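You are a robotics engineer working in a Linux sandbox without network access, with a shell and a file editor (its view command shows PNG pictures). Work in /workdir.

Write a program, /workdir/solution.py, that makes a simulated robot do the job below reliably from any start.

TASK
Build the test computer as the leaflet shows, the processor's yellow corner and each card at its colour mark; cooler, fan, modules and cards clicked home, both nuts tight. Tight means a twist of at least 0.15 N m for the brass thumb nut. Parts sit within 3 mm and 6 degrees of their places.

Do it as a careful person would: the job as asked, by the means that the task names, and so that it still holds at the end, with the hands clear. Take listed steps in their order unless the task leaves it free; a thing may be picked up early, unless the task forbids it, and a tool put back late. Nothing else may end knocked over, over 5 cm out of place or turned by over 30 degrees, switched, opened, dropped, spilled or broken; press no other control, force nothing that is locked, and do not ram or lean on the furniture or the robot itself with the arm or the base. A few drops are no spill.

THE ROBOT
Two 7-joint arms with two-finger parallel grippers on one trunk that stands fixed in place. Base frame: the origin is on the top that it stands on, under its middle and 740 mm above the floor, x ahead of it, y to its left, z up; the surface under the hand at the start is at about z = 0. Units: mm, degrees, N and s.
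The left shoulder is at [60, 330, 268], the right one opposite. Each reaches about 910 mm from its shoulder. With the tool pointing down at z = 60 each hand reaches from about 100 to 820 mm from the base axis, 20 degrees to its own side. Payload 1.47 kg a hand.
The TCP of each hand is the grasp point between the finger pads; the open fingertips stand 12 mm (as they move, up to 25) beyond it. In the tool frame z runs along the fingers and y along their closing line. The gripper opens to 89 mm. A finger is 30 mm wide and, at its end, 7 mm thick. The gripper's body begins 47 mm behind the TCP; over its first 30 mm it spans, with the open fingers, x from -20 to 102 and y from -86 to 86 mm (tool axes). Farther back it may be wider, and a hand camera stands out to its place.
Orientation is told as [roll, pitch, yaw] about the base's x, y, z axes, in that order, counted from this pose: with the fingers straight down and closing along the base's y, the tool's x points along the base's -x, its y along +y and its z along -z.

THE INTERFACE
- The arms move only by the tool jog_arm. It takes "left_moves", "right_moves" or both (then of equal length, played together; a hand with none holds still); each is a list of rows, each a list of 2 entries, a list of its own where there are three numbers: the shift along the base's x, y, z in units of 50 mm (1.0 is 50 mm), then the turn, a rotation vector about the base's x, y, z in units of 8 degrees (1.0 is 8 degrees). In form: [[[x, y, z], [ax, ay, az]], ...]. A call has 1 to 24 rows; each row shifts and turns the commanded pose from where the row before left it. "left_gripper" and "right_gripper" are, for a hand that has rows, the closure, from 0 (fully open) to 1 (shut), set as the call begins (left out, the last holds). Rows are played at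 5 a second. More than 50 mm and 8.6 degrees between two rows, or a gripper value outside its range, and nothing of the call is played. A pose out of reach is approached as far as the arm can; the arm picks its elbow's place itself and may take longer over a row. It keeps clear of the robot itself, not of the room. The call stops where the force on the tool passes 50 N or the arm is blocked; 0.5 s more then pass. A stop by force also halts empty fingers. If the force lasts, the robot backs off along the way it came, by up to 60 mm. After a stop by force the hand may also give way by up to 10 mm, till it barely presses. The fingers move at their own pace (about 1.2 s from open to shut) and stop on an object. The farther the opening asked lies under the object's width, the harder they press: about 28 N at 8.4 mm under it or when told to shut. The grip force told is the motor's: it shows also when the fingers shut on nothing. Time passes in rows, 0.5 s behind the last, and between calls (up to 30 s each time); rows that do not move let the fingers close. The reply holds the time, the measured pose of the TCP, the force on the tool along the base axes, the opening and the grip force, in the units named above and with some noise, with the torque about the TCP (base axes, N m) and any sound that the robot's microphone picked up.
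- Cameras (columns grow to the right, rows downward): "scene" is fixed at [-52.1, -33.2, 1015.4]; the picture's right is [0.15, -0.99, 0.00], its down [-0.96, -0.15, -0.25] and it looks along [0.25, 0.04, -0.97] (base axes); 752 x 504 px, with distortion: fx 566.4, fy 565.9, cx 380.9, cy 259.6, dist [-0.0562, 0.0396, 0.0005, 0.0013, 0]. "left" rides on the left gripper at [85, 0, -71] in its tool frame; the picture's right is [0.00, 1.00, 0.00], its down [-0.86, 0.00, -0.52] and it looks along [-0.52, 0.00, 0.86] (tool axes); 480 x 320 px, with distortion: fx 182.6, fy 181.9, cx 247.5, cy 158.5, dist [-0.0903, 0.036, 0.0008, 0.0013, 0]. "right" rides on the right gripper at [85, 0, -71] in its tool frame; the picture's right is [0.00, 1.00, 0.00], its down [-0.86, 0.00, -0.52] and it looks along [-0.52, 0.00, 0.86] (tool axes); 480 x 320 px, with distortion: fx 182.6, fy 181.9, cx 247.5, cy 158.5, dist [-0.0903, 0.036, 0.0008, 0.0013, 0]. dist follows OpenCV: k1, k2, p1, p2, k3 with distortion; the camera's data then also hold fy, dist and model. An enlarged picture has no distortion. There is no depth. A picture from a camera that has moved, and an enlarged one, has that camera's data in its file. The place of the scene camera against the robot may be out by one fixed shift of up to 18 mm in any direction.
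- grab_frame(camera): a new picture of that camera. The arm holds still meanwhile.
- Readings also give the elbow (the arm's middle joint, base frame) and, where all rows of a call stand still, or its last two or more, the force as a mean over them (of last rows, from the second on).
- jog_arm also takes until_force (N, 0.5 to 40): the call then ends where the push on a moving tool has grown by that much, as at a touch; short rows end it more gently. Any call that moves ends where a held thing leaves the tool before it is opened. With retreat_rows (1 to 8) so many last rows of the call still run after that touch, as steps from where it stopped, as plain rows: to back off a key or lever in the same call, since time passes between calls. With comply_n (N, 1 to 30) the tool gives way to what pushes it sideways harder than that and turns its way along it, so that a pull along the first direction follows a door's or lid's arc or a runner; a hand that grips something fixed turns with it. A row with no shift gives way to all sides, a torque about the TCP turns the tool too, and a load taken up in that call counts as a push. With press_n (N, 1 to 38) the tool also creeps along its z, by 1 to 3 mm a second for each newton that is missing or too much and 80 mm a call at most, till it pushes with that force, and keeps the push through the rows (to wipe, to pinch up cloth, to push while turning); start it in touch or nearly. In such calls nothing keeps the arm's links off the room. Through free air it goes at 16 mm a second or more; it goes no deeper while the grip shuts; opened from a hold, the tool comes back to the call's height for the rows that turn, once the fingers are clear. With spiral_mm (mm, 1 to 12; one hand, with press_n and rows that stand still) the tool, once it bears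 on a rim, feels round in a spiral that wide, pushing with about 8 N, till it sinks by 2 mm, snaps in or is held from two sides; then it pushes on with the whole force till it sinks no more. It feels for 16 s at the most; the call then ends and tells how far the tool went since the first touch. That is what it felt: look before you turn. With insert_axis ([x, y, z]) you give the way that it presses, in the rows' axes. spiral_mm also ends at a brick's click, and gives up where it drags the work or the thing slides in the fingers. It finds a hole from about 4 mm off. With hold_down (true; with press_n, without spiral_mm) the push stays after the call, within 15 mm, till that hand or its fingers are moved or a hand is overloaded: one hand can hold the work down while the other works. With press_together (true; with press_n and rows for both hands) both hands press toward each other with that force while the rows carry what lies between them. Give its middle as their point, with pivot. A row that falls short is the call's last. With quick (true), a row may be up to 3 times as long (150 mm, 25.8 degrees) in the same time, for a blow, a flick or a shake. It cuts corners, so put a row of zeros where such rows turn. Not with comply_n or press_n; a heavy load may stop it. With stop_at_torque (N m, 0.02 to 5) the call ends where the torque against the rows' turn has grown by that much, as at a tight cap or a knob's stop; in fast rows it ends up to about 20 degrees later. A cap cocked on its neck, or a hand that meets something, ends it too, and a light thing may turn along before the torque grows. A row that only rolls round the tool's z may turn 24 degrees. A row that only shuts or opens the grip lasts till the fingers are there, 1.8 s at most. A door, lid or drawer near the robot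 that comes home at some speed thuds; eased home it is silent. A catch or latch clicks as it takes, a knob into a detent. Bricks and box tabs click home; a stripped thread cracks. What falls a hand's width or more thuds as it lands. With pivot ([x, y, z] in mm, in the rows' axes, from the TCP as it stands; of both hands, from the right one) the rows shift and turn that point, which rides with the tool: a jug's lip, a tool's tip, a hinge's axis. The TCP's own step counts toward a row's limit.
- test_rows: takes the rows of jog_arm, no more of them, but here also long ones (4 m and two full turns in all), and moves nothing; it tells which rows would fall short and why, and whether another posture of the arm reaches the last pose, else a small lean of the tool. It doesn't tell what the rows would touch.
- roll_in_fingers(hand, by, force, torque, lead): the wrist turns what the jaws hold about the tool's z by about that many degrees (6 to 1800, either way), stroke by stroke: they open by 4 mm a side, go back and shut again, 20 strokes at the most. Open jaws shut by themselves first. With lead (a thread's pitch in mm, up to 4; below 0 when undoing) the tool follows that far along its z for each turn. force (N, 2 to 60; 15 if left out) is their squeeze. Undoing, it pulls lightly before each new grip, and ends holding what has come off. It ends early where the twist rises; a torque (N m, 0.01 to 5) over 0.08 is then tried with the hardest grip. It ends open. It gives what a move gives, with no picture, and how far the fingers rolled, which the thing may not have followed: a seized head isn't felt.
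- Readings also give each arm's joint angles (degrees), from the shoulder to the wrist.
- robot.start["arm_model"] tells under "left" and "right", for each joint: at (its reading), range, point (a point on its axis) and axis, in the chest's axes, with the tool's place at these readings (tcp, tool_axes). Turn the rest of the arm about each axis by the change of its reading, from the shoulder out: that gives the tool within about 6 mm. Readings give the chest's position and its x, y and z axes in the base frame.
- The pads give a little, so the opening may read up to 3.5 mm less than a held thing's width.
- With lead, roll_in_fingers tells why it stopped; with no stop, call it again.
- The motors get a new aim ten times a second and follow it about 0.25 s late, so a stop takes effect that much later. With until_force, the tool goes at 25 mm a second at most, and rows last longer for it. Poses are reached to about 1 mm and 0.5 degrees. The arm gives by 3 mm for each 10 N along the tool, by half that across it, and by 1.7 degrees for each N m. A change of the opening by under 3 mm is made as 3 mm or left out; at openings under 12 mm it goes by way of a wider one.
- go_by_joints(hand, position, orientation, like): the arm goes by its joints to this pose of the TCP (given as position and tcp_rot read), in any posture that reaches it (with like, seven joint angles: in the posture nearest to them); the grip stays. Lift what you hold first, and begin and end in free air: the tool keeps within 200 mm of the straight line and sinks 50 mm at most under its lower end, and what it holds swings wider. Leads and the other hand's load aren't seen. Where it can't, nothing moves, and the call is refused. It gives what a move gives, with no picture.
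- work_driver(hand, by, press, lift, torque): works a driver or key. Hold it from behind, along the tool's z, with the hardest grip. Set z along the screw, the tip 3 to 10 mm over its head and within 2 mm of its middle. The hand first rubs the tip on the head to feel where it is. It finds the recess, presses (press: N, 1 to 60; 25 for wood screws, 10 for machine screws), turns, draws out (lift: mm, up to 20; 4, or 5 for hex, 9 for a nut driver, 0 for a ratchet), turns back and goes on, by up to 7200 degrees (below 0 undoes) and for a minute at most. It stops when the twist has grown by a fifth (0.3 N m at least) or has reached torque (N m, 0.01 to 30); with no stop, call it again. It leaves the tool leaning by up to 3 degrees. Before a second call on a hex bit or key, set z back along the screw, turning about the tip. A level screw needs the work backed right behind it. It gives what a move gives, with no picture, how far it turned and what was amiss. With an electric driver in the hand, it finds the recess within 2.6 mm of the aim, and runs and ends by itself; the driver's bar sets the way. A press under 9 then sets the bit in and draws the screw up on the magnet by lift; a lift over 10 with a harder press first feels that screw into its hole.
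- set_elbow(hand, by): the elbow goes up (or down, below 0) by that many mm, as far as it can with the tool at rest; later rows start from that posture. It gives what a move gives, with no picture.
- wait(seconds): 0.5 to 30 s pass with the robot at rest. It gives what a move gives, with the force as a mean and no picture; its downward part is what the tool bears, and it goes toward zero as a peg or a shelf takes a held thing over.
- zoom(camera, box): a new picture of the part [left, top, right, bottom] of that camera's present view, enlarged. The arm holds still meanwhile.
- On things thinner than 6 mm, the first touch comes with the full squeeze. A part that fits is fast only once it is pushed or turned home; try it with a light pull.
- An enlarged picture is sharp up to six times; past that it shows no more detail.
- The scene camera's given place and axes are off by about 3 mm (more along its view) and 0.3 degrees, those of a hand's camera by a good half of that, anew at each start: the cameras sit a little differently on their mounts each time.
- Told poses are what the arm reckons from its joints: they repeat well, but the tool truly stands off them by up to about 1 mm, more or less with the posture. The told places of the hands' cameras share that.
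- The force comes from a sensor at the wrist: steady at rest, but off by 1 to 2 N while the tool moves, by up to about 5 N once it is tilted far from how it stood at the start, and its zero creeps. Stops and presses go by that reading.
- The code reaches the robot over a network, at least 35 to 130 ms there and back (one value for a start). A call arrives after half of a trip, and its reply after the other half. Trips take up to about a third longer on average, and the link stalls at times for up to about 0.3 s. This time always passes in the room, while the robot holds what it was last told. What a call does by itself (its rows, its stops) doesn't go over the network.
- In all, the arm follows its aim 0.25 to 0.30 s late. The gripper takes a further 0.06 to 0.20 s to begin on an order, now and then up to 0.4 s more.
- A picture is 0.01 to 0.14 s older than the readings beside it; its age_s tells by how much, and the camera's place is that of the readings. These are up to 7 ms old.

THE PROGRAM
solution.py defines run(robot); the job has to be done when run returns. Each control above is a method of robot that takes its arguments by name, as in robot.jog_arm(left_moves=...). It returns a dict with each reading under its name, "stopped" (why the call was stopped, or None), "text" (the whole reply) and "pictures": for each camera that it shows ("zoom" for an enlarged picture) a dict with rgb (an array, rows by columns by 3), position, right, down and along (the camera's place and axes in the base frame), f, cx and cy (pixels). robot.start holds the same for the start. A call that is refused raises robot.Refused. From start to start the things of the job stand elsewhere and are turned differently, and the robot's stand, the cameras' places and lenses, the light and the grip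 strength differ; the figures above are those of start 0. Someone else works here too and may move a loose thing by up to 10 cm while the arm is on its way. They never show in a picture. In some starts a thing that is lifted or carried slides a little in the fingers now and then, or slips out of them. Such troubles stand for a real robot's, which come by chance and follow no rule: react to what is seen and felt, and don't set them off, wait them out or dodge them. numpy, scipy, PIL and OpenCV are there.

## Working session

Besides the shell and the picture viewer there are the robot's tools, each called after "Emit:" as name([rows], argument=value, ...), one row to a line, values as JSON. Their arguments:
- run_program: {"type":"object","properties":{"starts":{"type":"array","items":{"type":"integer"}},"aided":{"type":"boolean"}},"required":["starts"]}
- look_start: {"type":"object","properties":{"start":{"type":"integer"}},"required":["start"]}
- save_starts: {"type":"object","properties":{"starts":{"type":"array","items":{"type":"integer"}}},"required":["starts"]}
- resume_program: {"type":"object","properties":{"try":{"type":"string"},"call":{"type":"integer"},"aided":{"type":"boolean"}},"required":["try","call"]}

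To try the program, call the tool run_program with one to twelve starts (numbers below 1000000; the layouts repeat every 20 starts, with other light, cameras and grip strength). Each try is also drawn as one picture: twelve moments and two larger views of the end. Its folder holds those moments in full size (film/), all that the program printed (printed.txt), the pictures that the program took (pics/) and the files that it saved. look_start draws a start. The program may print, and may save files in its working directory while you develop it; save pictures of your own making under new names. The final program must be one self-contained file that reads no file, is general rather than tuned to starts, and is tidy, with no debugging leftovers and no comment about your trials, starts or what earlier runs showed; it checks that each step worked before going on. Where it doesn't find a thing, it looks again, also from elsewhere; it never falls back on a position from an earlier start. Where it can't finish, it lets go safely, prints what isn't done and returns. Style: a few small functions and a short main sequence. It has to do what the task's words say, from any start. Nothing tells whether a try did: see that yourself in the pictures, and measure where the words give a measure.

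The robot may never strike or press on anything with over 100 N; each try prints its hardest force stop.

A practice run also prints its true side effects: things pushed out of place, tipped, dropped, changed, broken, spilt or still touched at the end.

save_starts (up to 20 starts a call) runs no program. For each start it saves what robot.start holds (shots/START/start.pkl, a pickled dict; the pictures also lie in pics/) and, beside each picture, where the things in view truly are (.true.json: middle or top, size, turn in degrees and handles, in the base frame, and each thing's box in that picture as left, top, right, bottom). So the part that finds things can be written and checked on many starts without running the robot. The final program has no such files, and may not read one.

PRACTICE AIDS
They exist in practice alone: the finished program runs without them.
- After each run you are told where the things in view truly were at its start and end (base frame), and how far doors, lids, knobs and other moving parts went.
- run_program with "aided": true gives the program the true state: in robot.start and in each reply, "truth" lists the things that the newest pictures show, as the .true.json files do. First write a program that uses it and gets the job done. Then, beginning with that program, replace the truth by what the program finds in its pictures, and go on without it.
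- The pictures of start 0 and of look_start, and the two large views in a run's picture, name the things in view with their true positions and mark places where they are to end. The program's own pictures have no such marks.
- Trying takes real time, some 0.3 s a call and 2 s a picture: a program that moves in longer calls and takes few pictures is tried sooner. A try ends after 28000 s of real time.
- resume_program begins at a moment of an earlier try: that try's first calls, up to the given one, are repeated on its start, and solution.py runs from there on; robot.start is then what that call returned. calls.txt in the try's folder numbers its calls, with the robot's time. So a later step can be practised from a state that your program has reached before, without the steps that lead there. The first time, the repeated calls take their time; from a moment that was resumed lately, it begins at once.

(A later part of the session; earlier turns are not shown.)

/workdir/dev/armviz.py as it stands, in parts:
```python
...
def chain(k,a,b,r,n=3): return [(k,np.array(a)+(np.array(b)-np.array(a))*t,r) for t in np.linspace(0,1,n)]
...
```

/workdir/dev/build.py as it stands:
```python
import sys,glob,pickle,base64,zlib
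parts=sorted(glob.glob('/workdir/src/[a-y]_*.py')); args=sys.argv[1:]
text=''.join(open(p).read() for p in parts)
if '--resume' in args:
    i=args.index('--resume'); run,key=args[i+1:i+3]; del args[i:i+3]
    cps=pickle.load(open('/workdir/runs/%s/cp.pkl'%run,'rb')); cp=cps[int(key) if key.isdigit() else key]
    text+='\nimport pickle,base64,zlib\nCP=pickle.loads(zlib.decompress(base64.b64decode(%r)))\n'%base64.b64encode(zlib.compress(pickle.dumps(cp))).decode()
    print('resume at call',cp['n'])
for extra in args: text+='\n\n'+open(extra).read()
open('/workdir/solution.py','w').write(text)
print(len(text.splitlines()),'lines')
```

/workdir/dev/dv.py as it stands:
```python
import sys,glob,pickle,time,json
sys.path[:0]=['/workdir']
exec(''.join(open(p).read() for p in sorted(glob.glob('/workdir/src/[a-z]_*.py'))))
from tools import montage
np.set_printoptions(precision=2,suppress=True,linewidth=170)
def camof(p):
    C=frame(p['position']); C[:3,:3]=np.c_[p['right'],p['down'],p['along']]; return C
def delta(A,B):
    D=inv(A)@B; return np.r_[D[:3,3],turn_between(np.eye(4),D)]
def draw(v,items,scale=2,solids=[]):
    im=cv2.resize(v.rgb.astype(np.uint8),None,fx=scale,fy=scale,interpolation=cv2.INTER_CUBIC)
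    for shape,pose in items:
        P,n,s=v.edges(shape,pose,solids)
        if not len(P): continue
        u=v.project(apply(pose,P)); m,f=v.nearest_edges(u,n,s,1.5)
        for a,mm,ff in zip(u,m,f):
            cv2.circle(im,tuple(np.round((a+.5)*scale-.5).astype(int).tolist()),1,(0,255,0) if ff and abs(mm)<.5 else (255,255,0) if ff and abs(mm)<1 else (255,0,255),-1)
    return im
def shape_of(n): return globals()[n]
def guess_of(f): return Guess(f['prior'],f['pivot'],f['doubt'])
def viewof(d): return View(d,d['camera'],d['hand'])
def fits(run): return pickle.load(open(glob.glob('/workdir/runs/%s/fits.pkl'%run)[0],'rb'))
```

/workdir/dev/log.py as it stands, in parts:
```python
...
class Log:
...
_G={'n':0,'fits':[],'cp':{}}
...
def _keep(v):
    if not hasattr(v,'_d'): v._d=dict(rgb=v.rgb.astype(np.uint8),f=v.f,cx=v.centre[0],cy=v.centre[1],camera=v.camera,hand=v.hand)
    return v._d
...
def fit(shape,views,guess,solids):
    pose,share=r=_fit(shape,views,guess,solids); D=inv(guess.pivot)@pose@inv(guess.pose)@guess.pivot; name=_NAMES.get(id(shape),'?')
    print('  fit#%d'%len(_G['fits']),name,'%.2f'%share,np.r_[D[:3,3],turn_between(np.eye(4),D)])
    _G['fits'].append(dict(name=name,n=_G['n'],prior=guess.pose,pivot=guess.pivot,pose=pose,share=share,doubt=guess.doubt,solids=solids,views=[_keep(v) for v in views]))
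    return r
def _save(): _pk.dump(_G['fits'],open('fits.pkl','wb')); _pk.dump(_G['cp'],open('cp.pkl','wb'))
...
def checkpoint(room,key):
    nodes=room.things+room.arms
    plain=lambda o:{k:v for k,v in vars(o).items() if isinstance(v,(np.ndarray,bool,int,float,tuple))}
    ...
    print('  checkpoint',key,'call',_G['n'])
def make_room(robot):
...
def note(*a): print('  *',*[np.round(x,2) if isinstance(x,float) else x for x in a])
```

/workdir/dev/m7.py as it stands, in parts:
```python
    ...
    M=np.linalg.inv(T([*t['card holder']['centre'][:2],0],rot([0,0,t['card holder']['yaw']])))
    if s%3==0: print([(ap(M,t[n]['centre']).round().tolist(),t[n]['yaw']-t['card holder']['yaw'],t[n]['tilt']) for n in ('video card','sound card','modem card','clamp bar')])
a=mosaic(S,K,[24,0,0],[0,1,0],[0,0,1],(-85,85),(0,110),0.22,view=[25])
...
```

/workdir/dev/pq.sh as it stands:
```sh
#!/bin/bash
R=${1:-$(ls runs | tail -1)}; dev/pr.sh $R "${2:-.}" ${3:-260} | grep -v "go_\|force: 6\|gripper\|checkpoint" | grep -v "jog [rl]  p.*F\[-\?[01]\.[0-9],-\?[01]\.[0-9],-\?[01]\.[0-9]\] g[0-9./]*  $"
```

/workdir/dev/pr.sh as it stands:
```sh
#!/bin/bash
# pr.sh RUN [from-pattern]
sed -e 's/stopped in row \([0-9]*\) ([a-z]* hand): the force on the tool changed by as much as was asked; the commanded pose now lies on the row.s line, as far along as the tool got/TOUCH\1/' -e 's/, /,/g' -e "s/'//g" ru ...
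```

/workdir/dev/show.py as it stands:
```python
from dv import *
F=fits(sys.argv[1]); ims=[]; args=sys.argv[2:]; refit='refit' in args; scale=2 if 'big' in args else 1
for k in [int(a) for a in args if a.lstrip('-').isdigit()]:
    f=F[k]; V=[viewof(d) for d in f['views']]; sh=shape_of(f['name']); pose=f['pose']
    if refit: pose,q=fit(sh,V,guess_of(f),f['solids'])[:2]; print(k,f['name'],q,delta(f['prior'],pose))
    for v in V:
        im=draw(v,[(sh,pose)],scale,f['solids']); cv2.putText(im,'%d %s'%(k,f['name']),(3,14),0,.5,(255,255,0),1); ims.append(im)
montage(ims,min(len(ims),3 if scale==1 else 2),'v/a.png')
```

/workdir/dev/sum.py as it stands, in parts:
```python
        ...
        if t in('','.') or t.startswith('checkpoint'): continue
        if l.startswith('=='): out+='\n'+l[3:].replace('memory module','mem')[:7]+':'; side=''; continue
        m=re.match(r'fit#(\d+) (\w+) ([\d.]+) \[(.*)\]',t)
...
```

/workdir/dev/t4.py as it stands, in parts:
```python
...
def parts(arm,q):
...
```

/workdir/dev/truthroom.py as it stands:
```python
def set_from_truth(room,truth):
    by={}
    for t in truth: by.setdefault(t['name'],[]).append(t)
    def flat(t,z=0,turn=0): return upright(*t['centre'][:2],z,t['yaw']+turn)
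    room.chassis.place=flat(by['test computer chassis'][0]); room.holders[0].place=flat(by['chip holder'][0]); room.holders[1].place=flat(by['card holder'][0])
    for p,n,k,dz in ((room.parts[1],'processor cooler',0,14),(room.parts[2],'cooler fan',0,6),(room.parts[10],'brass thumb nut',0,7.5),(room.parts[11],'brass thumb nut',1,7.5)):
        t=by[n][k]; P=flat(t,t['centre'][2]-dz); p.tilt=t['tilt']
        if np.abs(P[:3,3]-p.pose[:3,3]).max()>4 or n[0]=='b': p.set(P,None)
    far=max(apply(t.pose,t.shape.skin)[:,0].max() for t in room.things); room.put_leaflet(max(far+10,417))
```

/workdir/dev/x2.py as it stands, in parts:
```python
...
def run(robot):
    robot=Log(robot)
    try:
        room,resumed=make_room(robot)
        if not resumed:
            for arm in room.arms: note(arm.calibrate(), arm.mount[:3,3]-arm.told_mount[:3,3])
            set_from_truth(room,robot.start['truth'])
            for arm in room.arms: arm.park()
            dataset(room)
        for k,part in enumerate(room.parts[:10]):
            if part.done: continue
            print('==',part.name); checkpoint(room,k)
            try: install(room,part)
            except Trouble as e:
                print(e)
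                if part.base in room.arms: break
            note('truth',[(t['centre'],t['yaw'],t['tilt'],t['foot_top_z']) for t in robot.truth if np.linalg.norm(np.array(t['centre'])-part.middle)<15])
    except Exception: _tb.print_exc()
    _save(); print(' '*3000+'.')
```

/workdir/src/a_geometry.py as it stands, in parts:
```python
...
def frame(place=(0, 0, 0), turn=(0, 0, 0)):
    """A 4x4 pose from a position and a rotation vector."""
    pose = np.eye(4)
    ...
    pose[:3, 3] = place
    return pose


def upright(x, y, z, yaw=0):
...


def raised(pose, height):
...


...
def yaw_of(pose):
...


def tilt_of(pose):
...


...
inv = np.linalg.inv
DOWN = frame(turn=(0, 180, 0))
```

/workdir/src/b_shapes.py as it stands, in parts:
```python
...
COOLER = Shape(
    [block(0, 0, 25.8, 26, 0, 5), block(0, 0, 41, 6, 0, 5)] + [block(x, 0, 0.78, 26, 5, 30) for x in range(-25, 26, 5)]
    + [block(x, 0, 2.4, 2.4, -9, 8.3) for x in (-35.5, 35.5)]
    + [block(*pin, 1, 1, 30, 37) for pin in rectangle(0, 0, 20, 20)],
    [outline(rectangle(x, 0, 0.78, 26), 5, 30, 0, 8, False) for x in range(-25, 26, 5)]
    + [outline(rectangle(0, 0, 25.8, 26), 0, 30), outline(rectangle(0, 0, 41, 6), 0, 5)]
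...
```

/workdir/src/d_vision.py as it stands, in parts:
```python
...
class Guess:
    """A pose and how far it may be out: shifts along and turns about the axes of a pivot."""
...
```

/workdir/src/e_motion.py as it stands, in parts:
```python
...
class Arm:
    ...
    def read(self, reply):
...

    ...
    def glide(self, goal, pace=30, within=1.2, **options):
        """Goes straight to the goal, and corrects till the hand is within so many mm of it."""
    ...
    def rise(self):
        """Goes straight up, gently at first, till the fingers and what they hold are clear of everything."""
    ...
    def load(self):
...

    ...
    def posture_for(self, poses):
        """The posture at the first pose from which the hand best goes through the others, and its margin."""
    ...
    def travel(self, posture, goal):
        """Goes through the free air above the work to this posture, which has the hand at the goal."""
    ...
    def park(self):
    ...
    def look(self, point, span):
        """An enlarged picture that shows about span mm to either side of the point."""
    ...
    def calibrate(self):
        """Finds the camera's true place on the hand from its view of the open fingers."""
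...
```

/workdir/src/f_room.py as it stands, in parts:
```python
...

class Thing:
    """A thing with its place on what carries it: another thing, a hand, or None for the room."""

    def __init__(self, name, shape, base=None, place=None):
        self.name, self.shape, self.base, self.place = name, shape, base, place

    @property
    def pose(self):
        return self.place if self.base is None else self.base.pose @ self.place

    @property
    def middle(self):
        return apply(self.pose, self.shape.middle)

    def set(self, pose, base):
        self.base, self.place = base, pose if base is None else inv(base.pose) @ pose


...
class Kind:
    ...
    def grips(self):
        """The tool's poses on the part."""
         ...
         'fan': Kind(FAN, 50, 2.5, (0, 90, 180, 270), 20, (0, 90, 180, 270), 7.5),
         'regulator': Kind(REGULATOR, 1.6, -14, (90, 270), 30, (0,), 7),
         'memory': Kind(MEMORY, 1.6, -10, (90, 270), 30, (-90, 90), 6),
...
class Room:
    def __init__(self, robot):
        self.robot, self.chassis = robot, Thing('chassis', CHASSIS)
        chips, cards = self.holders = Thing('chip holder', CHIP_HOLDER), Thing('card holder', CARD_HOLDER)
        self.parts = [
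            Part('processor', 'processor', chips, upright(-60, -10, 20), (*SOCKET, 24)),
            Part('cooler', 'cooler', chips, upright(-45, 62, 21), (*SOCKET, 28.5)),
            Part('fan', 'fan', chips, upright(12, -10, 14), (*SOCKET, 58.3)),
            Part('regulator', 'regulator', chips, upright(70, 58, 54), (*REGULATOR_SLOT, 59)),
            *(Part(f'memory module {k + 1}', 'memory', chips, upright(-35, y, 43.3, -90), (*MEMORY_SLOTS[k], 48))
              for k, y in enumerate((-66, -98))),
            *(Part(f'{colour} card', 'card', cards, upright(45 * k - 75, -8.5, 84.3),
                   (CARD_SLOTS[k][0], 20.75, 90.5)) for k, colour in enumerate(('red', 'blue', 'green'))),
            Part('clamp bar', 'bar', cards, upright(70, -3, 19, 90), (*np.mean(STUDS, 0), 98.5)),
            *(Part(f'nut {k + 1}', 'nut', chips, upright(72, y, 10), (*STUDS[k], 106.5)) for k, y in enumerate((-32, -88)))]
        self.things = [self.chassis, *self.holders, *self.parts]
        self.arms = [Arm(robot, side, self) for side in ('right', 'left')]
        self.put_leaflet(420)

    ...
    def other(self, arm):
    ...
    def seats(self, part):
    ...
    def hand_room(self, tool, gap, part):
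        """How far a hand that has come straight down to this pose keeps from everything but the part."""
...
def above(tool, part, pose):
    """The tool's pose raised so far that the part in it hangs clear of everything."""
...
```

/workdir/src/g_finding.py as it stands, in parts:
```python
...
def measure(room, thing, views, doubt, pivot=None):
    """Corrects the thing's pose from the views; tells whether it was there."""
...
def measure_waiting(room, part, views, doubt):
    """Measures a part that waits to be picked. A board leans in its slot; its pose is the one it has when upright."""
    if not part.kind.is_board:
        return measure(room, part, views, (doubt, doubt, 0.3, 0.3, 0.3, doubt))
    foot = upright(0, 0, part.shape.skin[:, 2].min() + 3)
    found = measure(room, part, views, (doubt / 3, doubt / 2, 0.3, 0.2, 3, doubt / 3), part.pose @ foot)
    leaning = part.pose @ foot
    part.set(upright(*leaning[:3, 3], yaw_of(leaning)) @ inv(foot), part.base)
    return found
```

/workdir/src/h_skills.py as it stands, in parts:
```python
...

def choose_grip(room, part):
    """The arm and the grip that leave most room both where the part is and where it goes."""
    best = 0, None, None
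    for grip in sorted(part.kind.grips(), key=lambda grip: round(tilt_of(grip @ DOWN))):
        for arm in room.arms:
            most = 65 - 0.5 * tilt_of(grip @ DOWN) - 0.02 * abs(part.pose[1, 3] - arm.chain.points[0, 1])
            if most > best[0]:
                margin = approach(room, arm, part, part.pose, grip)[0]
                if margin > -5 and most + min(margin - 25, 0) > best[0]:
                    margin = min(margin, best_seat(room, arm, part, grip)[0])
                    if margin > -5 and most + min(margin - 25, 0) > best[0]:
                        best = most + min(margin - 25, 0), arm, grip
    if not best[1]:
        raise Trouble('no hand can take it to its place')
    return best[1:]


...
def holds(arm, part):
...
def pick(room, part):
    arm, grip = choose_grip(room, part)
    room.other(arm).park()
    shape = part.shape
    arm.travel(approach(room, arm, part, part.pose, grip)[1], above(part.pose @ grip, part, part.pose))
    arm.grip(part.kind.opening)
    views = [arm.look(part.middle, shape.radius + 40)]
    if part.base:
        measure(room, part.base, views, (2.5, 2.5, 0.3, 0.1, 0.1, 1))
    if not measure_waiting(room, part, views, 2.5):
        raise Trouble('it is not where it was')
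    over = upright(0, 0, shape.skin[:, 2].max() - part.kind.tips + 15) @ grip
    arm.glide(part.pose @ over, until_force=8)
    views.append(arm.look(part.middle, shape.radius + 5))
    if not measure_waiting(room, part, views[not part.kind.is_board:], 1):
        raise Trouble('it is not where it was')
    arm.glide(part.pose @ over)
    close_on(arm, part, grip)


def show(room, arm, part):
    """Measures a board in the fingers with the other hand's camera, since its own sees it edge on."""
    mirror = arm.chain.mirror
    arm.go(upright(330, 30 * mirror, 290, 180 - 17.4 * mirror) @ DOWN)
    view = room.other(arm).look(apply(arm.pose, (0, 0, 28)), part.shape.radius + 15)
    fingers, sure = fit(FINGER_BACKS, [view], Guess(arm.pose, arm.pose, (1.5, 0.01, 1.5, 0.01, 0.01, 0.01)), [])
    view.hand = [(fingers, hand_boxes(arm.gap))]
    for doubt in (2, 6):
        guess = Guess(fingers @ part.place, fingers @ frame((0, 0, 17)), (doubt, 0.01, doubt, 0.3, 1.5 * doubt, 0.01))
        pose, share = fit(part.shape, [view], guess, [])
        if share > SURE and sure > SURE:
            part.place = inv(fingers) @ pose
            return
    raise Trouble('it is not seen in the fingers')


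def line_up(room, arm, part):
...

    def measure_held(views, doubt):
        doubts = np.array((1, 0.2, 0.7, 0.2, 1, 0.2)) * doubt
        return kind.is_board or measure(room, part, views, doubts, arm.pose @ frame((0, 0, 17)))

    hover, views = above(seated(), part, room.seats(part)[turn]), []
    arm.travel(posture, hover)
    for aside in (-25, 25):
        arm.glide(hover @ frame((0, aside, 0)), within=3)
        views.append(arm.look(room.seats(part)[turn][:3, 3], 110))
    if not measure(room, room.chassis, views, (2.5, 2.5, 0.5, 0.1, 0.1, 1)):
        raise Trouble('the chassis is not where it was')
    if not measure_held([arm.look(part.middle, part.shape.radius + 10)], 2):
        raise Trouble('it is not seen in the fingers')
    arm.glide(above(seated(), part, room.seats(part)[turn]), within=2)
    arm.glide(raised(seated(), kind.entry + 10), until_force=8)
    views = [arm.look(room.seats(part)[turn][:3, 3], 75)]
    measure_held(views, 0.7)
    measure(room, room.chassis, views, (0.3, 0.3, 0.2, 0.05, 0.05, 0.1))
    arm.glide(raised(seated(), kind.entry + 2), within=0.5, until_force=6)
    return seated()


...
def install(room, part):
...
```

View /workdir/v/a.png

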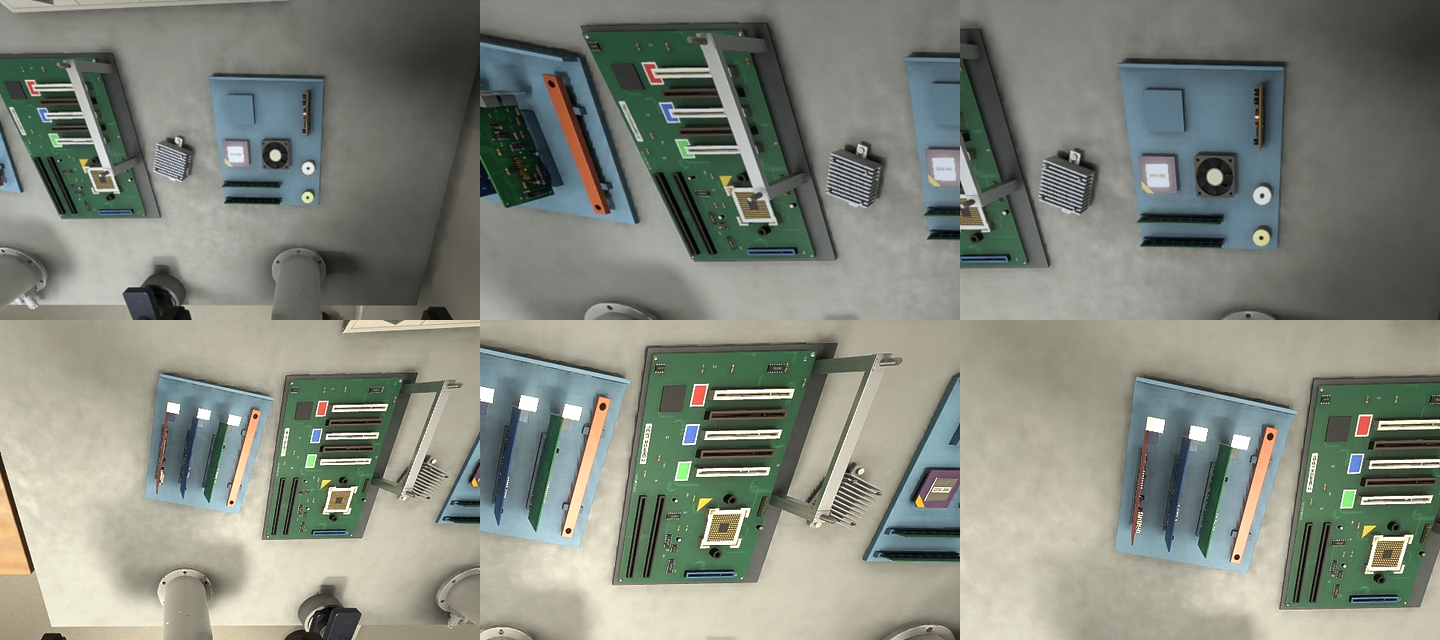

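View /workdir/start0/pics/000_scene.png

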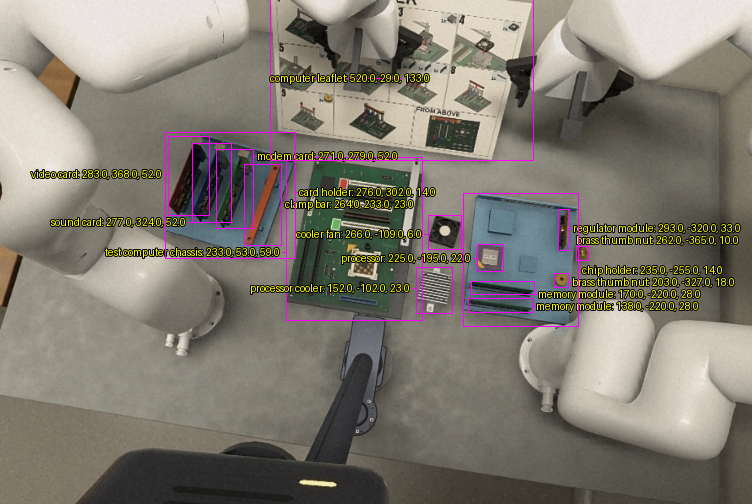

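```bash
cd /workdir && cat >> dev/dv.py <<'E'
class _R:
    class Refused(Exception): pass
def room_at(run,key):
    CP=pickle.load(open('/workdir/runs/%s/cp.pkl'%run,'rb'))[key]
    r=_R(); r.start=CP['start']; room=Room(r); nodes=room.things+room.arms
    for o,d in zip(nodes,CP['nodes']): vars(o).update(d)
    for t,b in zip(room.things,CP['bases']): t.base=None if b is None else nodes[b]
    vars(room).update(CP['room']); return room
E
cat > dev/t6.py <<'E'
from dv import *
room=room_at('027_start22',6); part=room.parts[6]
print(room.leaflet[0][:3,3], [ (t['name'],t['centre'],t.get('size'),t['yaw'],t['tilt']) for t in pickle.load(open('runs/027_start22/survey.pkl','rb'))['truth'] if 'leaf' in t['name']])
print(part.pose[:3,3], room.seats(part)[0][:3,3])
for grip in part.kind.grips():
    out=[]
    for arm in room.arms:
        for pose in (part.pose, room.seats(part)[0]):
            tool=pose@grip
            p,m=arm.posture_for([above(tool,part,pose),raised(tool,50),tool])
            out.append('%6.0f/%4.1f'%(m,room.hand_room(tool,11.6,part)))
    print(round(yaw_of(grip@DOWN)),round(tilt_of(grip@DOWN)*np.sign(grip[1,2])),*out)
E
python3 dev/t6.py
```

```text
[486.98   0.     0.  ] [('computer leaflet', [629.0, -109.0, 133.0], [420.0, 193.0, 265.0], -88.0, 0)]
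[366.65 375.34  84.3 ] [428.21  46.05  90.4 ]
90 30  -1000/24.4     35/45.6      2/24.4    -73/45.6
90 20  -1000/24.4     35/46.0     18/24.4    -75/46.0
90 10  -1000/24.4     35/46.5     35/24.4    -74/46.5
90 0  -1000/24.4     35/47.0     35/24.4    -80/47.0
90 -10  -1000/24.4     35/39.1     35/24.4    -59/39.1
90 -20  -1000/24.4     35/27.6     30/24.4    -57/27.6
90 -30  -1000/24.4     35/16.0     28/24.4    -61/16.0
-90 -30  -1000/24.4     35/16.0     35/24.4    -61/16.0
-90 -20  -1000/24.4     35/27.6     35/24.4    -57/27.6
-90 -10  -1000/24.4     35/37.0     35/24.4    -59/37.0
-90 0  -1000/24.4     35/46.0     35/24.4    -80/46.0
-90 10  -1000/24.4     35/46.5     35/24.4    -74/46.5
-90 20  -1000/24.4     35/46.0     18/24.4    -75/46.0
-90 30  -1000/24.4     35/45.6      2/24.4    -73/45.6
```

```bash
cd /workdir && python3 - <<'E'
import re
s=open('src/h_skills.py').read()
s=s.replace("""    arm, grip = choose_grip(room, part)
    room.other(arm).park()
""","""    arm, grip = choose_grip(room, part)
""")
open('src/h_skills.py','w').write(s)
E
cat > dev/x5.py <<'E'
NAMES={'processor':'processor','cooler':'processor cooler','fan':'cooler fan','regulator':'regulator module','memory':'memory module','red':'video card','blue':'sound card','green':'modem card','clamp':'clamp bar','nut':'brass thumb nut'}
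D={'views':[],'truth':{}}
def snap(room,key,lost=None):
    for arm in room.arms: arm.park()
    D['truth'][key]=t=truth_now(room)
    for arm in room.arms:
        D['views'].append((key,arm.side,'wide',_keep(arm.look((300,-230*arm.chain.mirror,0),290))))
    return t
def close_ups(room,key,tag,c,hover=True):
    c=np.array(c,float)
    for arm in room.arms: D['views'].append((key,arm.side,tag+' far',_keep(arm.look(c,85))))
    if not hover: return
    best=max(((arm.posture_for([upright(*c[:2],170,yaw)@DOWN@frame((0,a,0)) for a in (-45,45)]),arm,yaw) for arm in room.arms for yaw in range(0,360,45)),key=lambda o:o[0][1])
    (posture,margin),arm,yaw=best; note('hover',tag,arm.side,yaw,margin)
    if margin<0: return
    P=upright(*c[:2],170,yaw)@DOWN
    arm.travel(posture,P@frame((0,-45,0)))
    for a in (-45,45):
        arm.glide(P@frame((0,a,0)),within=3); D['views'].append((key,arm.side,tag+' near',_keep(arm.look(c,40 if 'nut' in tag else 90))))
    arm.park()
def nearest(t,part):
    return min((a for a in t if a['name']==NAMES[part.name.split()[0]]),key=lambda a:np.linalg.norm(np.array(a['centre'])-part.middle),default=None)
def look_again(room,part):
    lost=False
    for arm in room.arms:
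        if arm.load() and not holds(arm,part): note('LOST at',arm.pose[:3,3]); part.set(part.pose,None); lost=True
        arm.rise()
    if part.base in room.arms: return
    key='again%d'%_G['n']; t=snap(room,key); a=nearest(t,part)
    note('now',a and (a['centre'],a['yaw'],a['tilt'],a['foot_top_z']),'was',part.middle)
    for b in t:
        o=[c for c in D['truth']['start'] if c['name']==b['name']]
        if 'holder' in b['name'] or 'chassis' in b['name']:
            if np.abs(np.array(b['centre'])-o[0]['centre']).max()>2: note('MOVED',b['name'],o[0]['centre'],b['centre'])
    if a is None: raise RuntimeError('not seen')
    if lost: close_ups(room,key,part.name,a['centre']); raise RuntimeError('lost')
    if np.linalg.norm(np.array(a['centre'])-part.middle)>8:
        note('MOVED'); close_ups(room,key,part.name,a['centre'],False)
        if a['tilt']>3 or part.kind.is_board: raise RuntimeError('tilted')
        part.set(upright(*a['centre'],a['yaw'])@frame(-part.shape.middle),None)
def run(robot):
    robot=Log(robot)
    try:
        room,resumed=make_room(robot)
        for arm in room.arms: arm.calibrate()
        t=snap(room,'start'); seen=t+[a for a in robot.start['truth'] if not any(a['centre']==b['centre'] for b in t)]
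        set_from_truth(room,seen); D['truth']['start']=seen; D['start']=_G['start']
        for k,thing in enumerate(room.things[:3]):
            for arm in room.arms:
                if k==0 or k==1+(arm.side=='left'): D['views'].append(('start',arm.side,thing.name,_keep(arm.look(thing.middle*(1,1,.3),170))))
        for part in room.parts:
            if part.base is None: close_ups(room,'start',part.name,nearest(seen,part)['centre'],abs(getattr(part,'tilt',0))>2)
        skip=set()
        for k,part in enumerate(room.parts):
            if k in skip or getattr(part,'tilt',0)>3 and k>9: continue
            print('==',part.name); snap(room,k); checkpoint(room,k)
            try: install(room,part)
            except (Trouble,RuntimeError) as e:
                print(repr(e)); skip|={0:{1,2},1:{2},9:{10,11}}.get(k,set())
                if part.base in room.arms: break
        snap(room,'end')
    except Exception: _tb.print_exc()
    _pk.dump(D,open('data.pkl','wb')); _save(); print(' '*3000+'.')
E
cat >> dev/truthroom.py <<'E'
def truth_now(room):
    return room.robot.grab_frame(camera='scene')['truth']
E
python3 - <<'E'
s=open('/workdir/dev/truthroom.py').read()
s=s.replace("        t=by[n][k]; P=","        if k>=len(by.get(n,[])): p.tilt=99; continue\n        t=by[n][k]; P=")
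open('/workdir/dev/truthroom.py','w').write(s)
E
python3 dev/build.py dev/log.py dev/truthroom.py dev/x5.py; python3 -c "import solution"; df -h /workdir | tail -1; du -sh runs/027_start22
```

```text
1120 lines
/dev/vda        252G  2.3G   79G   3% /
48M	runs/027_start22
```

Emit:
run_program(starts=[40,44], aided=true)

```text
start 40: the program ran to its end; ended at 1 s after 4 calls; force stops 0; side effects: none; picture: runs/028_start40/film.png
truly, at the start (base frame, mm): test computer chassis middle [233.0, 53.0, 59.0], turned 180.0 degrees; processor middle [225.0, -195.0, 22.0], turned -90.0 degrees; clamp bar middle [264.0, 233.0, 23.0], turned -8.0 degrees; processor cooler middle [152.0, -102.0, 23.0], turned 177.0 degrees; cooler fan middle [266.0, -109.0, 6.0], turned 81.0 degrees; regulator module middle [293.0, -320.0, 33.0], turned -90.0 degrees; memory module middle [170.0, -220.0, 28.0], turned -90.0 degrees; memory module middle [138.0, -220.0, 28.0], turned -90.0 degrees; video card middle [283.0, 368.0, 52.0], turned -98.0 degrees; sound card middle [277.0, 324.0, 52.0], turned -98.0 degrees; modem card middle [271.0, 279.0, 52.0], turned -98.0 degrees; brass thumb nut middle [262.0, -365.0, 10.0], turned 131.0 degrees; brass thumb nut middle [203.0, -327.0, 18.0], turned 90.0 degrees; computer leaflet middle [520.0, 29.0, 133.0], turned -90.0 degrees; chip holder middle [235.0, -255.0, 14.0], turned -90.0 degrees; card holder middle [276.0, 302.0, 14.0], turned -98.0 degrees
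truly, at the end (base frame, mm): test computer chassis middle [233.0, 53.0, 59.0], turned 180.0 degrees; processor middle [225.0, -195.0, 22.0], turned -90.0 degrees; clamp bar middle [264.0, 233.0, 23.0], turned -8.0 degrees; processor cooler middle [152.0, -102.0, 23.0], turned 177.0 degrees; cooler fan middle [266.0, -109.0, 6.0], turned 81.0 degrees; regulator module middle [293.0, -320.0, 33.0], turned -90.0 degrees; memory module middle [170.0, -220.0, 28.0], turned -90.0 degrees; memory module middle [138.0, -220.0, 28.0], turned -90.0 degrees; video card middle [283.0, 368.0, 52.0], turned -98.0 degrees; sound card middle [277.0, 324.0, 52.0], turned -98.0 degrees; modem card middle [271.0, 279.0, 52.0], turned -98.0 degrees; brass thumb nut middle [262.0, -365.0, 10.0], turned 131.0 degrees; brass thumb nut middle [203.0, -327.0, 18.0], turned 90.0 degrees; computer leaflet middle [520.0, 29.0, 133.0], turned -90.0 degrees; chip holder middle [235.0, -255.0, 14.0], turned -90.0 degrees; card holder middle [276.0, 302.0, 14.0], turned -98.0 degrees
                                                                                                                                                                                                                                                                                                                                                                                                                                                                                                                                                                                                                                                                                                                                                                                                                                                                                                                                                                                                                                                                                                                                                                                                                                                                                                                                                                            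                                                                                                                                                                                                                                                                                                                                                                                                                                                                                                                                                                                                                                                                                                                                                                                                                                                                                                                                                                                                                                                                                                                                                                                                                      .

start 44: the program ran to its end; ended at 1 s after 4 calls; force stops 0; side effects: none; picture: runs/028_start44/film.png
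truly, at the start (base frame, mm): test computer chassis middle [232.0, 54.0, 59.0], turned -171.0 degrees; processor middle [319.0, -198.0, 22.0], turned -90.0 degrees; clamp bar middle [367.0, 224.0, 23.0], turned 2.0 degrees; processor cooler middle [400.0, -144.0, 28.0], turned -78.0 degrees; cooler fan middle [320.0, -270.0, 20.0], turned -90.0 degrees; regulator module middle [388.0, -323.0, 33.0], turned -90.0 degrees; memory module middle [264.0, -223.0, 28.0], turned -90.0 degrees; memory module middle [232.0, -223.0, 28.0], turned -90.0 degrees; video card middle [363.0, 361.0, 52.0], turned -88.0 degrees; sound card middle [365.0, 316.0, 52.0], turned -88.0 degrees; modem card middle [366.0, 271.0, 52.0], turned -88.0 degrees; brass thumb nut middle [298.0, -330.0, 18.0], turned 90.0 degrees; computer leaflet middle [627.0, 48.0, 133.0], turned -88.0 degrees; chip holder middle [330.0, -258.0, 14.0], turned -90.0 degrees; card holder middle [368.0, 294.0, 14.0], turned -88.0 degrees
truly, at the end (base frame, mm): test computer chassis middle [232.0, 54.0, 59.0], turned -171.0 degrees; processor middle [319.0, -198.0, 22.0], turned -90.0 degrees; clamp bar middle [367.0, 224.0, 23.0], turned 2.0 degrees; processor cooler middle [400.0, -144.0, 28.0], turned -78.0 degrees; cooler fan middle [320.0, -270.0, 20.0], turned -90.0 degrees; regulator module middle [388.0, -323.0, 33.0], turned -90.0 degrees; memory module middle [264.0, -223.0, 28.0], turned -90.0 degrees; memory module middle [232.0, -223.0, 28.0], turned -90.0 degrees; video card middle [363.0, 361.0, 52.0], turned -88.0 degrees; sound card middle [365.0, 316.0, 52.0], turned -88.0 degrees; modem card middle [366.0, 271.0, 52.0], turned -88.0 degrees; brass thumb nut middle [298.0, -330.0, 18.0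], turned 90.0 degrees; computer leaflet middle [627.0, 48.0, 133.0], turned -88.0 degrees; chip holder middle [330.0, -258.0, 14.0], turned -90.0 degrees; card holder middle [368.0, 294.0, 14.0], turned -88.0 degrees
                                                                                                                                                                                                                                                                                                                                                                                                                                                                                                                                                                                                                                                                                                                                                                                                                                                                                                                                                                                                                                                                                                                                                                                                                                                                                                                                                                                                                                                                                                                                                                                                                                                                                                                                                                                                                                                                                                                                                                                                                                                                                                                                                                                                                                                                      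                                                                                                                                                                                                                                                                                                                            .
```

```bash
cd /workdir && python3 dev/sum.py
```

```text
##### runs/028_start40
 Fs90 Fs75 
   !! Traceback (most recent call last): 
   !! File "solution.py",line 1103,in run 
   !! t=snap(room,'start'); seen=t+[a for a in robot.start['truth'] if not any(a['centre']==b['centre'] for b in t)] 
   !! File "solution.py",line 1061,in snap 
   !! for arm in room.arms: arm.park() 
   !! ~~~~~~~~^^ 
   !! File "solution.py",line 670,in park 
   !! self.go(place) 
   !! ~~~~~~~^^^^^^^ 
   !! File "solution.py",line 662,in go 
   !! posture,margin = self.posture_for([goal]) 
   !! ~~~~~~~~~~~~~~~~^^^^^^^^ 
   !! File "solution.py",line 616,in posture_for 
   !! margins,solids = np.full(len(joints),35.),[TABLE,STAND,self.room.leaflet] + self.room.solids()[:1] 
   !! ~~~~~~~~~~~~~~~~^^ 
   !! File "solution.py",line 779,in solids 
   !! return [(thing.pose,thing.shape.boxes) for thing in self.things if thing not in without] 
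   !! ^^^^^^^^^^ 
   !! File "solution.py",line 704,in pose 
   !! return self.place if self.base is None else self.base.pose @ self.place 
   !! ~~~~~~~~~~~~~~~^~~~~~~~~~~~ 
   !! ValueError: matmul: Input operand 0 does not have enough dimensions (has 0,gufunc core with signature (n?,k),(k,m?)->(n?,m?) requires 1)
##### runs/028_start44
 Fs98 Fs88 
   !! Traceback (most recent call last): 
   !! File "solution.py",line 1103,in run 
   !! t=snap(room,'start'); seen=t+[a for a in robot.start['truth'] if not any(a['centre']==b['centre'] for b in t)] 
   !! File "solution.py",line 1061,in snap 
   !! for arm in room.arms: arm.park() 
   !! ~~~~~~~~^^ 
   !! File "solution.py",line 670,in park 
   !! self.go(place) 
   !! ~~~~~~~^^^^^^^ 
   !! File "solution.py",line 662,in go 
   !! posture,margin = self.posture_for([goal]) 
   !! ~~~~~~~~~~~~~~~~^^^^^^^^ 
   !! File "solution.py",line 616,in posture_for 
   !! margins,solids = np.full(len(joints),35.),[TABLE,STAND,self.room.leaflet] + self.room.solids()[:1] 
   !! ~~~~~~~~~~~~~~~~^^ 
   !! File "solution.py",line 779,in solids 
   !! return [(thing.pose,thing.shape.boxes) for thing in self.things if thing not in without] 
   !! ^^^^^^^^^^ 
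   !! File "solution.py",line 704,in pose 
   !! return self.place if self.base is None else self.base.pose @ self.place 
   !! ~~~~~~~~~~~~~~~^~~~~~~~~~~~ 
   !! ValueError: matmul: Input operand 0 does not have enough dimensions (has 0,gufunc core with signature (n?,k),(k,m?)->(n?,m?) requires 1)
```

```bash
cd /workdir && python3 - <<'E'
s=open('src/f_room.py').read()
s=s.replace('''class Thing:
    """A thing with its place on what carries it: another thing, a hand, or None for the room."""

    def __init__(self, name, shape, base=None, place=None):''','''NOWHERE = upright(0, 0, -2000)


class Thing:
    """A thing with its place on what carries it: another thing, a hand, or None for the room."""

    def __init__(self, name, shape, base=None, place=NOWHERE):''')
open('src/f_room.py','w').write(s)
E
python3 dev/build.py dev/log.py dev/truthroom.py dev/x5.py; python3 -c "import solution"
```

```text
1123 lines
```

Emit:
run_program(starts=[40], aided=true)

```text
start 40: the program ran to its end; ended at 108 s after 100 calls; force stops 0; side effects: pc sink is still touched; picture: runs/029_start40/film.png
truly, at the start (base frame, mm): test computer chassis middle [233.0, 53.0, 59.0], turned 180.0 degrees; processor middle [225.0, -195.0, 22.0], turned -90.0 degrees; clamp bar middle [264.0, 233.0, 23.0], turned -8.0 degrees; processor cooler middle [152.0, -102.0, 23.0], turned 177.0 degrees; cooler fan middle [266.0, -109.0, 6.0], turned 81.0 degrees; regulator module middle [293.0, -320.0, 33.0], turned -90.0 degrees; memory module middle [170.0, -220.0, 28.0], turned -90.0 degrees; memory module middle [138.0, -220.0, 28.0], turned -90.0 degrees; video card middle [283.0, 368.0, 52.0], turned -98.0 degrees; sound card middle [277.0, 324.0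, 52.0], turned -98.0 degrees; modem card middle [271.0, 279.0, 52.0], turned -98.0 degrees; brass thumb nut middle [262.0, -365.0, 10.0], turned 131.0 degrees; brass thumb nut middle [203.0, -327.0, 18.0], turned 90.0 degrees; computer leaflet middle [520.0, 29.0, 133.0], turned -90.0 degrees; chip holder middle [235.0, -255.0, 14.0], turned -90.0 degrees; card holder middle [276.0, 302.0, 14.0], turned -98.0 degrees
truly, at the end (base frame, mm): test computer chassis middle [233.0, 53.0, 59.0], turned 180.0 degrees; processor middle [176.0, 28.0, 28.0], turned 179.0 degrees; clamp bar middle [264.0, 233.0, 23.0], turned -8.0 degrees; processor cooler middle [347.0, 349.0, 469.0], turned -180.0 degrees; cooler fan middle [266.0, -109.0, 6.0], turned 81.0 degrees; regulator module middle [293.0, -320.0, 33.0], turned -90.0 degrees; memory module middle [170.0, -220.0, 28.0], turned -90.0 degrees; memory module middle [138.0, -220.0, 28.0], turned -90.0 degrees; video card middle [283.0, 368.0, 52.0], turned -98.0 degrees; sound card middle [277.0, 324.0, 52.0], turned -98.0 degrees; modem card middle [271.0, 279.0, 52.0], turned -98.0 degrees; brass thumb nut middle [262.0, -365.0, 10.0], turned 131.0 degrees; brass thumb nut middle [203.0, -327.0, 18.0], turned 90.0 degrees
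                                                                                                                                                                                                                                                                                                                                                                                                                                                                                                                                                                                                                                                                                                                                                                                                                                                                                                                                                                                                                                                                                                                                                                                                                                                                                                                                                                                                                                                                                                                                                                                                                                                                                                                                                                                                                                                                                                                                                                                                                                                                                                                                                                                                                                                                                                                                                                                                                                                                                                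                                                                                                  .
```

```bash
cd /workdir && python3 dev/sum.py
```

```text
##### runs/029_start40
 Fs89 Fs75 hover nut 1 right 180 22.1
process: Cr47(#2 -0,-3,-0,-0,-0,0) Pr97 Pr72 [l p0 g44.8] Cs77 Pr66 Pr75 Cs87 touch 2.7 Pr73 check [1.2 0.0 0.1 ] [-0. -0.0 -0.4]
cooler: Cr61 Cr75 [l p0 g52.2] Cs81 Cr19(#13 2,0,1,-0,-1,0) 
   !! cooler: it is not seen in the fingers Cs81 Cr20(#15 2,0,1,-0,-1,0) 
   !! cooler: it is not seen in the fingers Cs80 Cr21(#17 2,0,1,-0,-1,0) 
   !! cooler: it is not seen in the fingers 
   !! Trouble('gave up on the cooler')
```

```bash
cd /workdir && python3 dev/show.py 029_start40 2 10 11 13 big && dev/pq.sh 029_start40 . 200 | sed -n '/cooler/,$p' | head -20
```

```text
== cooler
  fit#10 COOLER 0.61 [ 0.86 -1.62 -0.01  0.    0.03  0.31]
  #71 80s jog l {force: 8} p[151.0,-100.5,83.3] r[-0.2,0.1,177.0] F[-0.2,-0.3,0.2] g61.4/0  
  fit#11 COOLER 0.75 [-0.13 -0.17 -0.04  0.01  0.02 -0.05]
  fit#12 CHASSIS 0.81 [ 0.15  0.08 -0.08  0.02  0.    0.04]
  fit#13 COOLER 0.19 [ 1.84  0.1   0.7  -0.01 -0.69  0.04]
cooler: it is not seen in the fingers
  fit#14 CHASSIS 0.81 [-0.27 -0.2  -0.09  0.01 -0.    0.05]
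  fit#15 COOLER 0.20 [ 2.05  0.01  0.55 -0.01 -0.91  0.03]
cooler: it is not seen in the fingers
  fit#16 CHASSIS 0.80 [ 0.28  0.15 -0.01  0.   -0.   -0.04]
  fit#17 COOLER 0.21 [ 2.07  0.03  0.53 -0.   -1.08  0.04]
cooler: it is not seen in the fingers
Trouble(gave up on the cooler)
```

View /workdir/v/a.png

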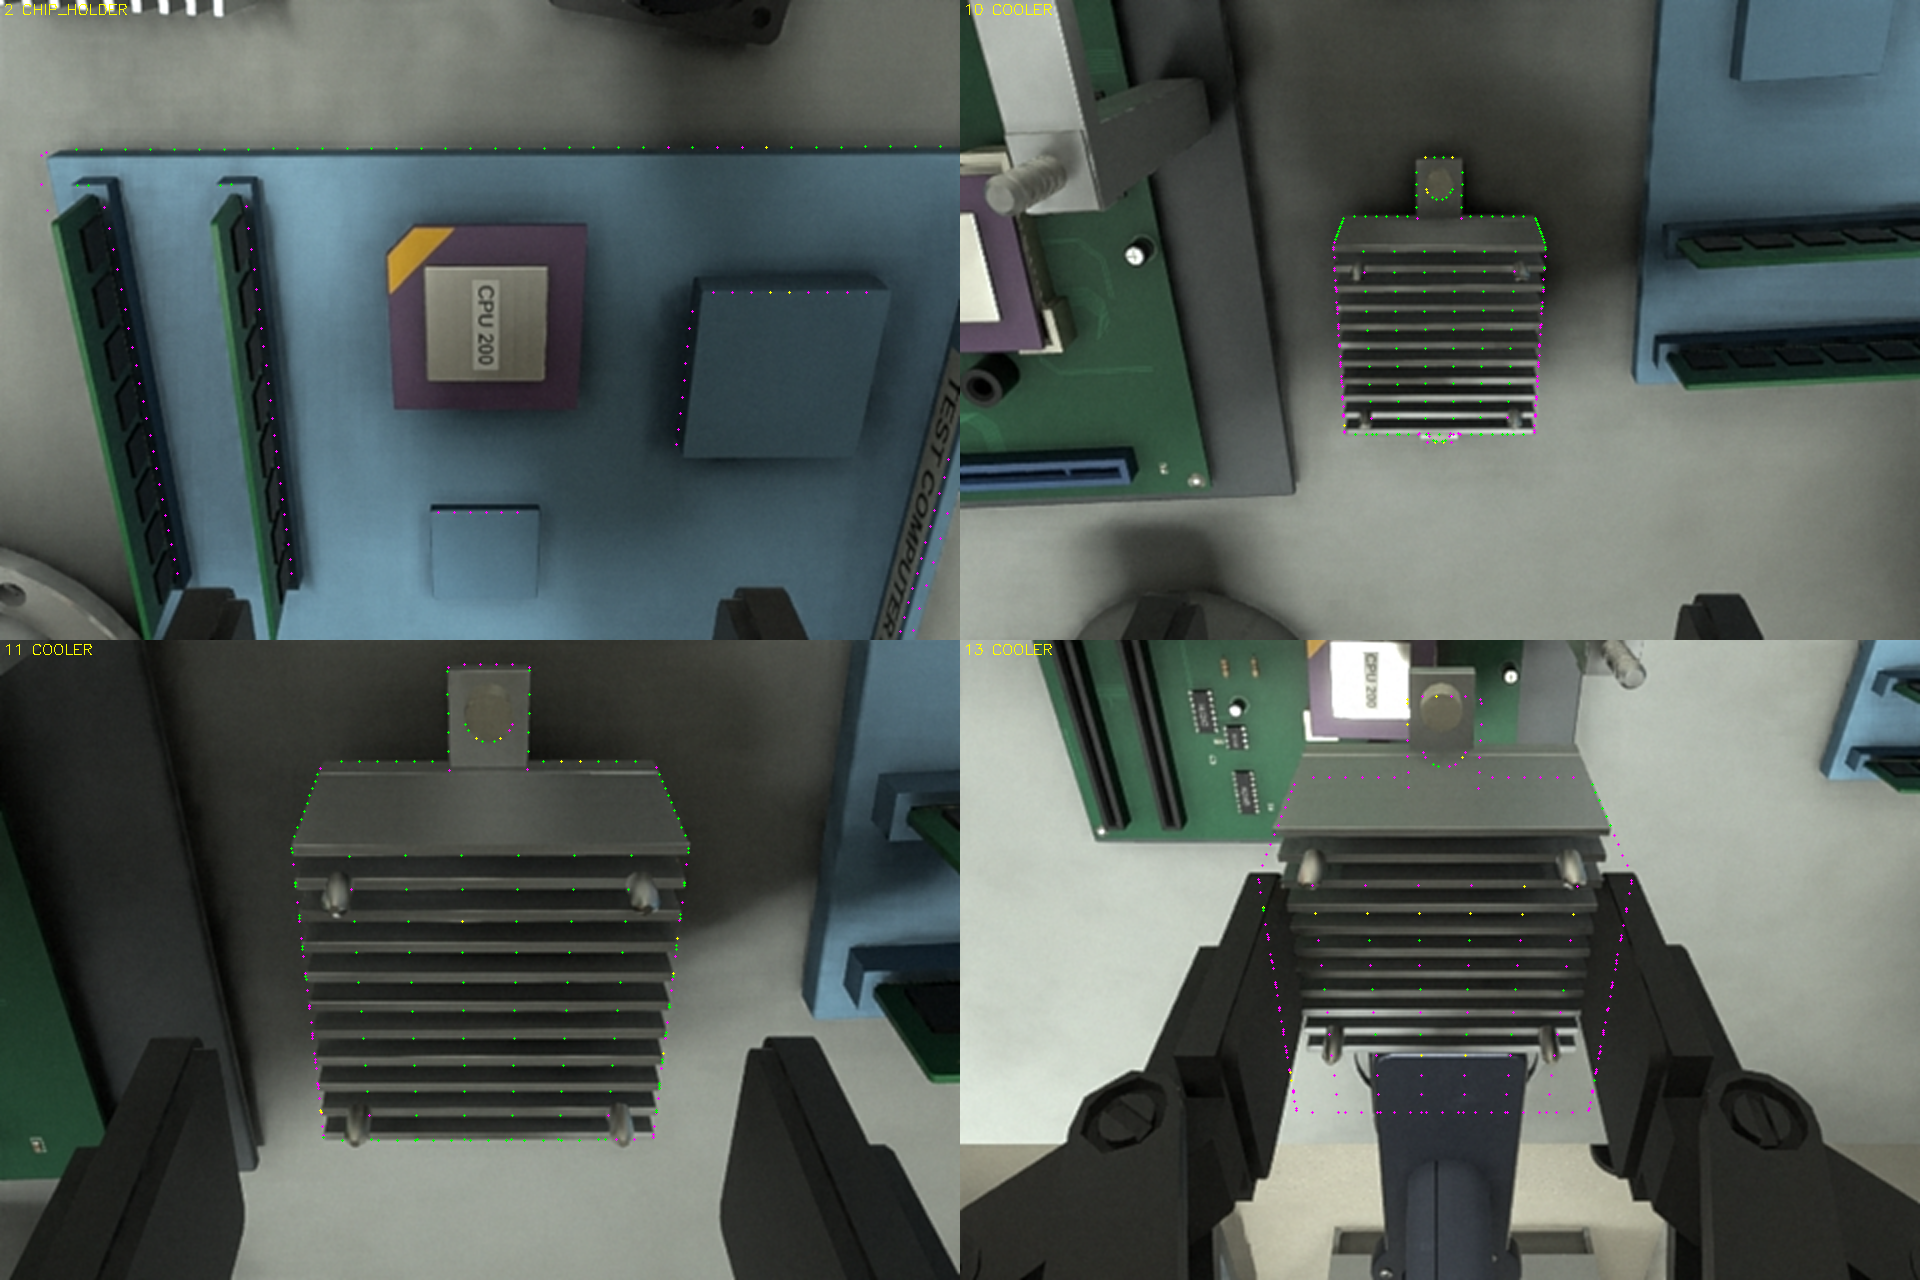

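```bash
cd /workdir && python3 - <<'E'
s=open('src/h_skills.py').read()
s=s.replace("""    if part.base:
        measure(room, part.base, views, (2.5, 2.5, 0.3, 0.1, 0.1, 1))
    if not measure_waiting(room, part, views, 2.5):""","""    if not measure_waiting(room, part, views, 3):""")
s=s.replace("""    def measure_held(views, doubt):
        doubts = np.array((1, 0.2, 0.7, 0.2, 1, 0.2)) * doubt
        return kind.is_board or measure(room, part, views, doubts, arm.pose @ frame((0, 0, 17)))
""","""    def measure_held(views):
        return kind.is_board or any(measure(room, part, views, doubt, arm.pose @ frame((0, 0, 17))) for doubt in SLIDES)
""")
s=s.replace("part.shape.radius + 10)], 2):","part.shape.radius + 10)]):").replace("measure_held(views, 0.7)","measure_held(views)")
s=s.replace("""    for doubt in (2, 6):
        guess = Guess(fingers @ part.place, fingers @ frame((0, 0, 17)), (doubt, 0.01, doubt, 0.3, 1.5 * doubt, 0.01))
        pose, share = fit(part.shape, [view], guess, [])""","""    for doubt in SLIDES:
        pose, share = fit(part.shape, [view], Guess(fingers @ part.place, fingers @ frame((0, 0, 17)), np.array(doubt) * (1, 0.03, 1, 1, 1, 0.03)), [])""")
s=s.replace("def choose_grip","SLIDES = (1.5, 0.3, 1.5, 0.3, 2, 0.3), (4, 0.3, 7, 0.3, 4, 0.3), (5, 0.3, 7, 0.3, 14, 0.3)\n\n\ndef choose_grip",1)
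open('src/h_skills.py','w').write(s)
s=open('src/g_finding.py').read()
s=s.replace("(doubt / 3, doubt / 2, 0.3, 0.2, 3, doubt / 3)","(doubt / 1.5, doubt / 1.5, 0.3, 0.2, 3, doubt / 3)")
open('src/g_finding.py','w').write(s)
E
cat > dev/t7.py <<'E'
from dv import *
f=fits('029_start40')[13]; V=[viewof(d) for d in f['views']]
for d in SLIDES:
    t=time.time(); p,q=fit(COOLER,V,Guess(f['prior'],f['pivot'],d),f['solids']); print(q,delta(f['pivot'],p@inv(f['prior'])@f['pivot']),time.time()-t)
E
python3 dev/t7.py; python3 dev/build.py dev/log.py dev/truthroom.py dev/x5.py; python3 -c "import solution"
```

```text
0.21100917431192662 [ 1.7   0.08  1.25 -0.01 -0.56  0.02] 0.17681193351745605
0.6666666666666666 [ 2.47 -0.11 14.69 -0.01 -0.61 -0.02] 0.15045571327209473
0.6666666666666666 [ 2.48 -0.11 14.69 -0.01 -0.62 -0.02] 0.15580105781555176
1122 lines
```

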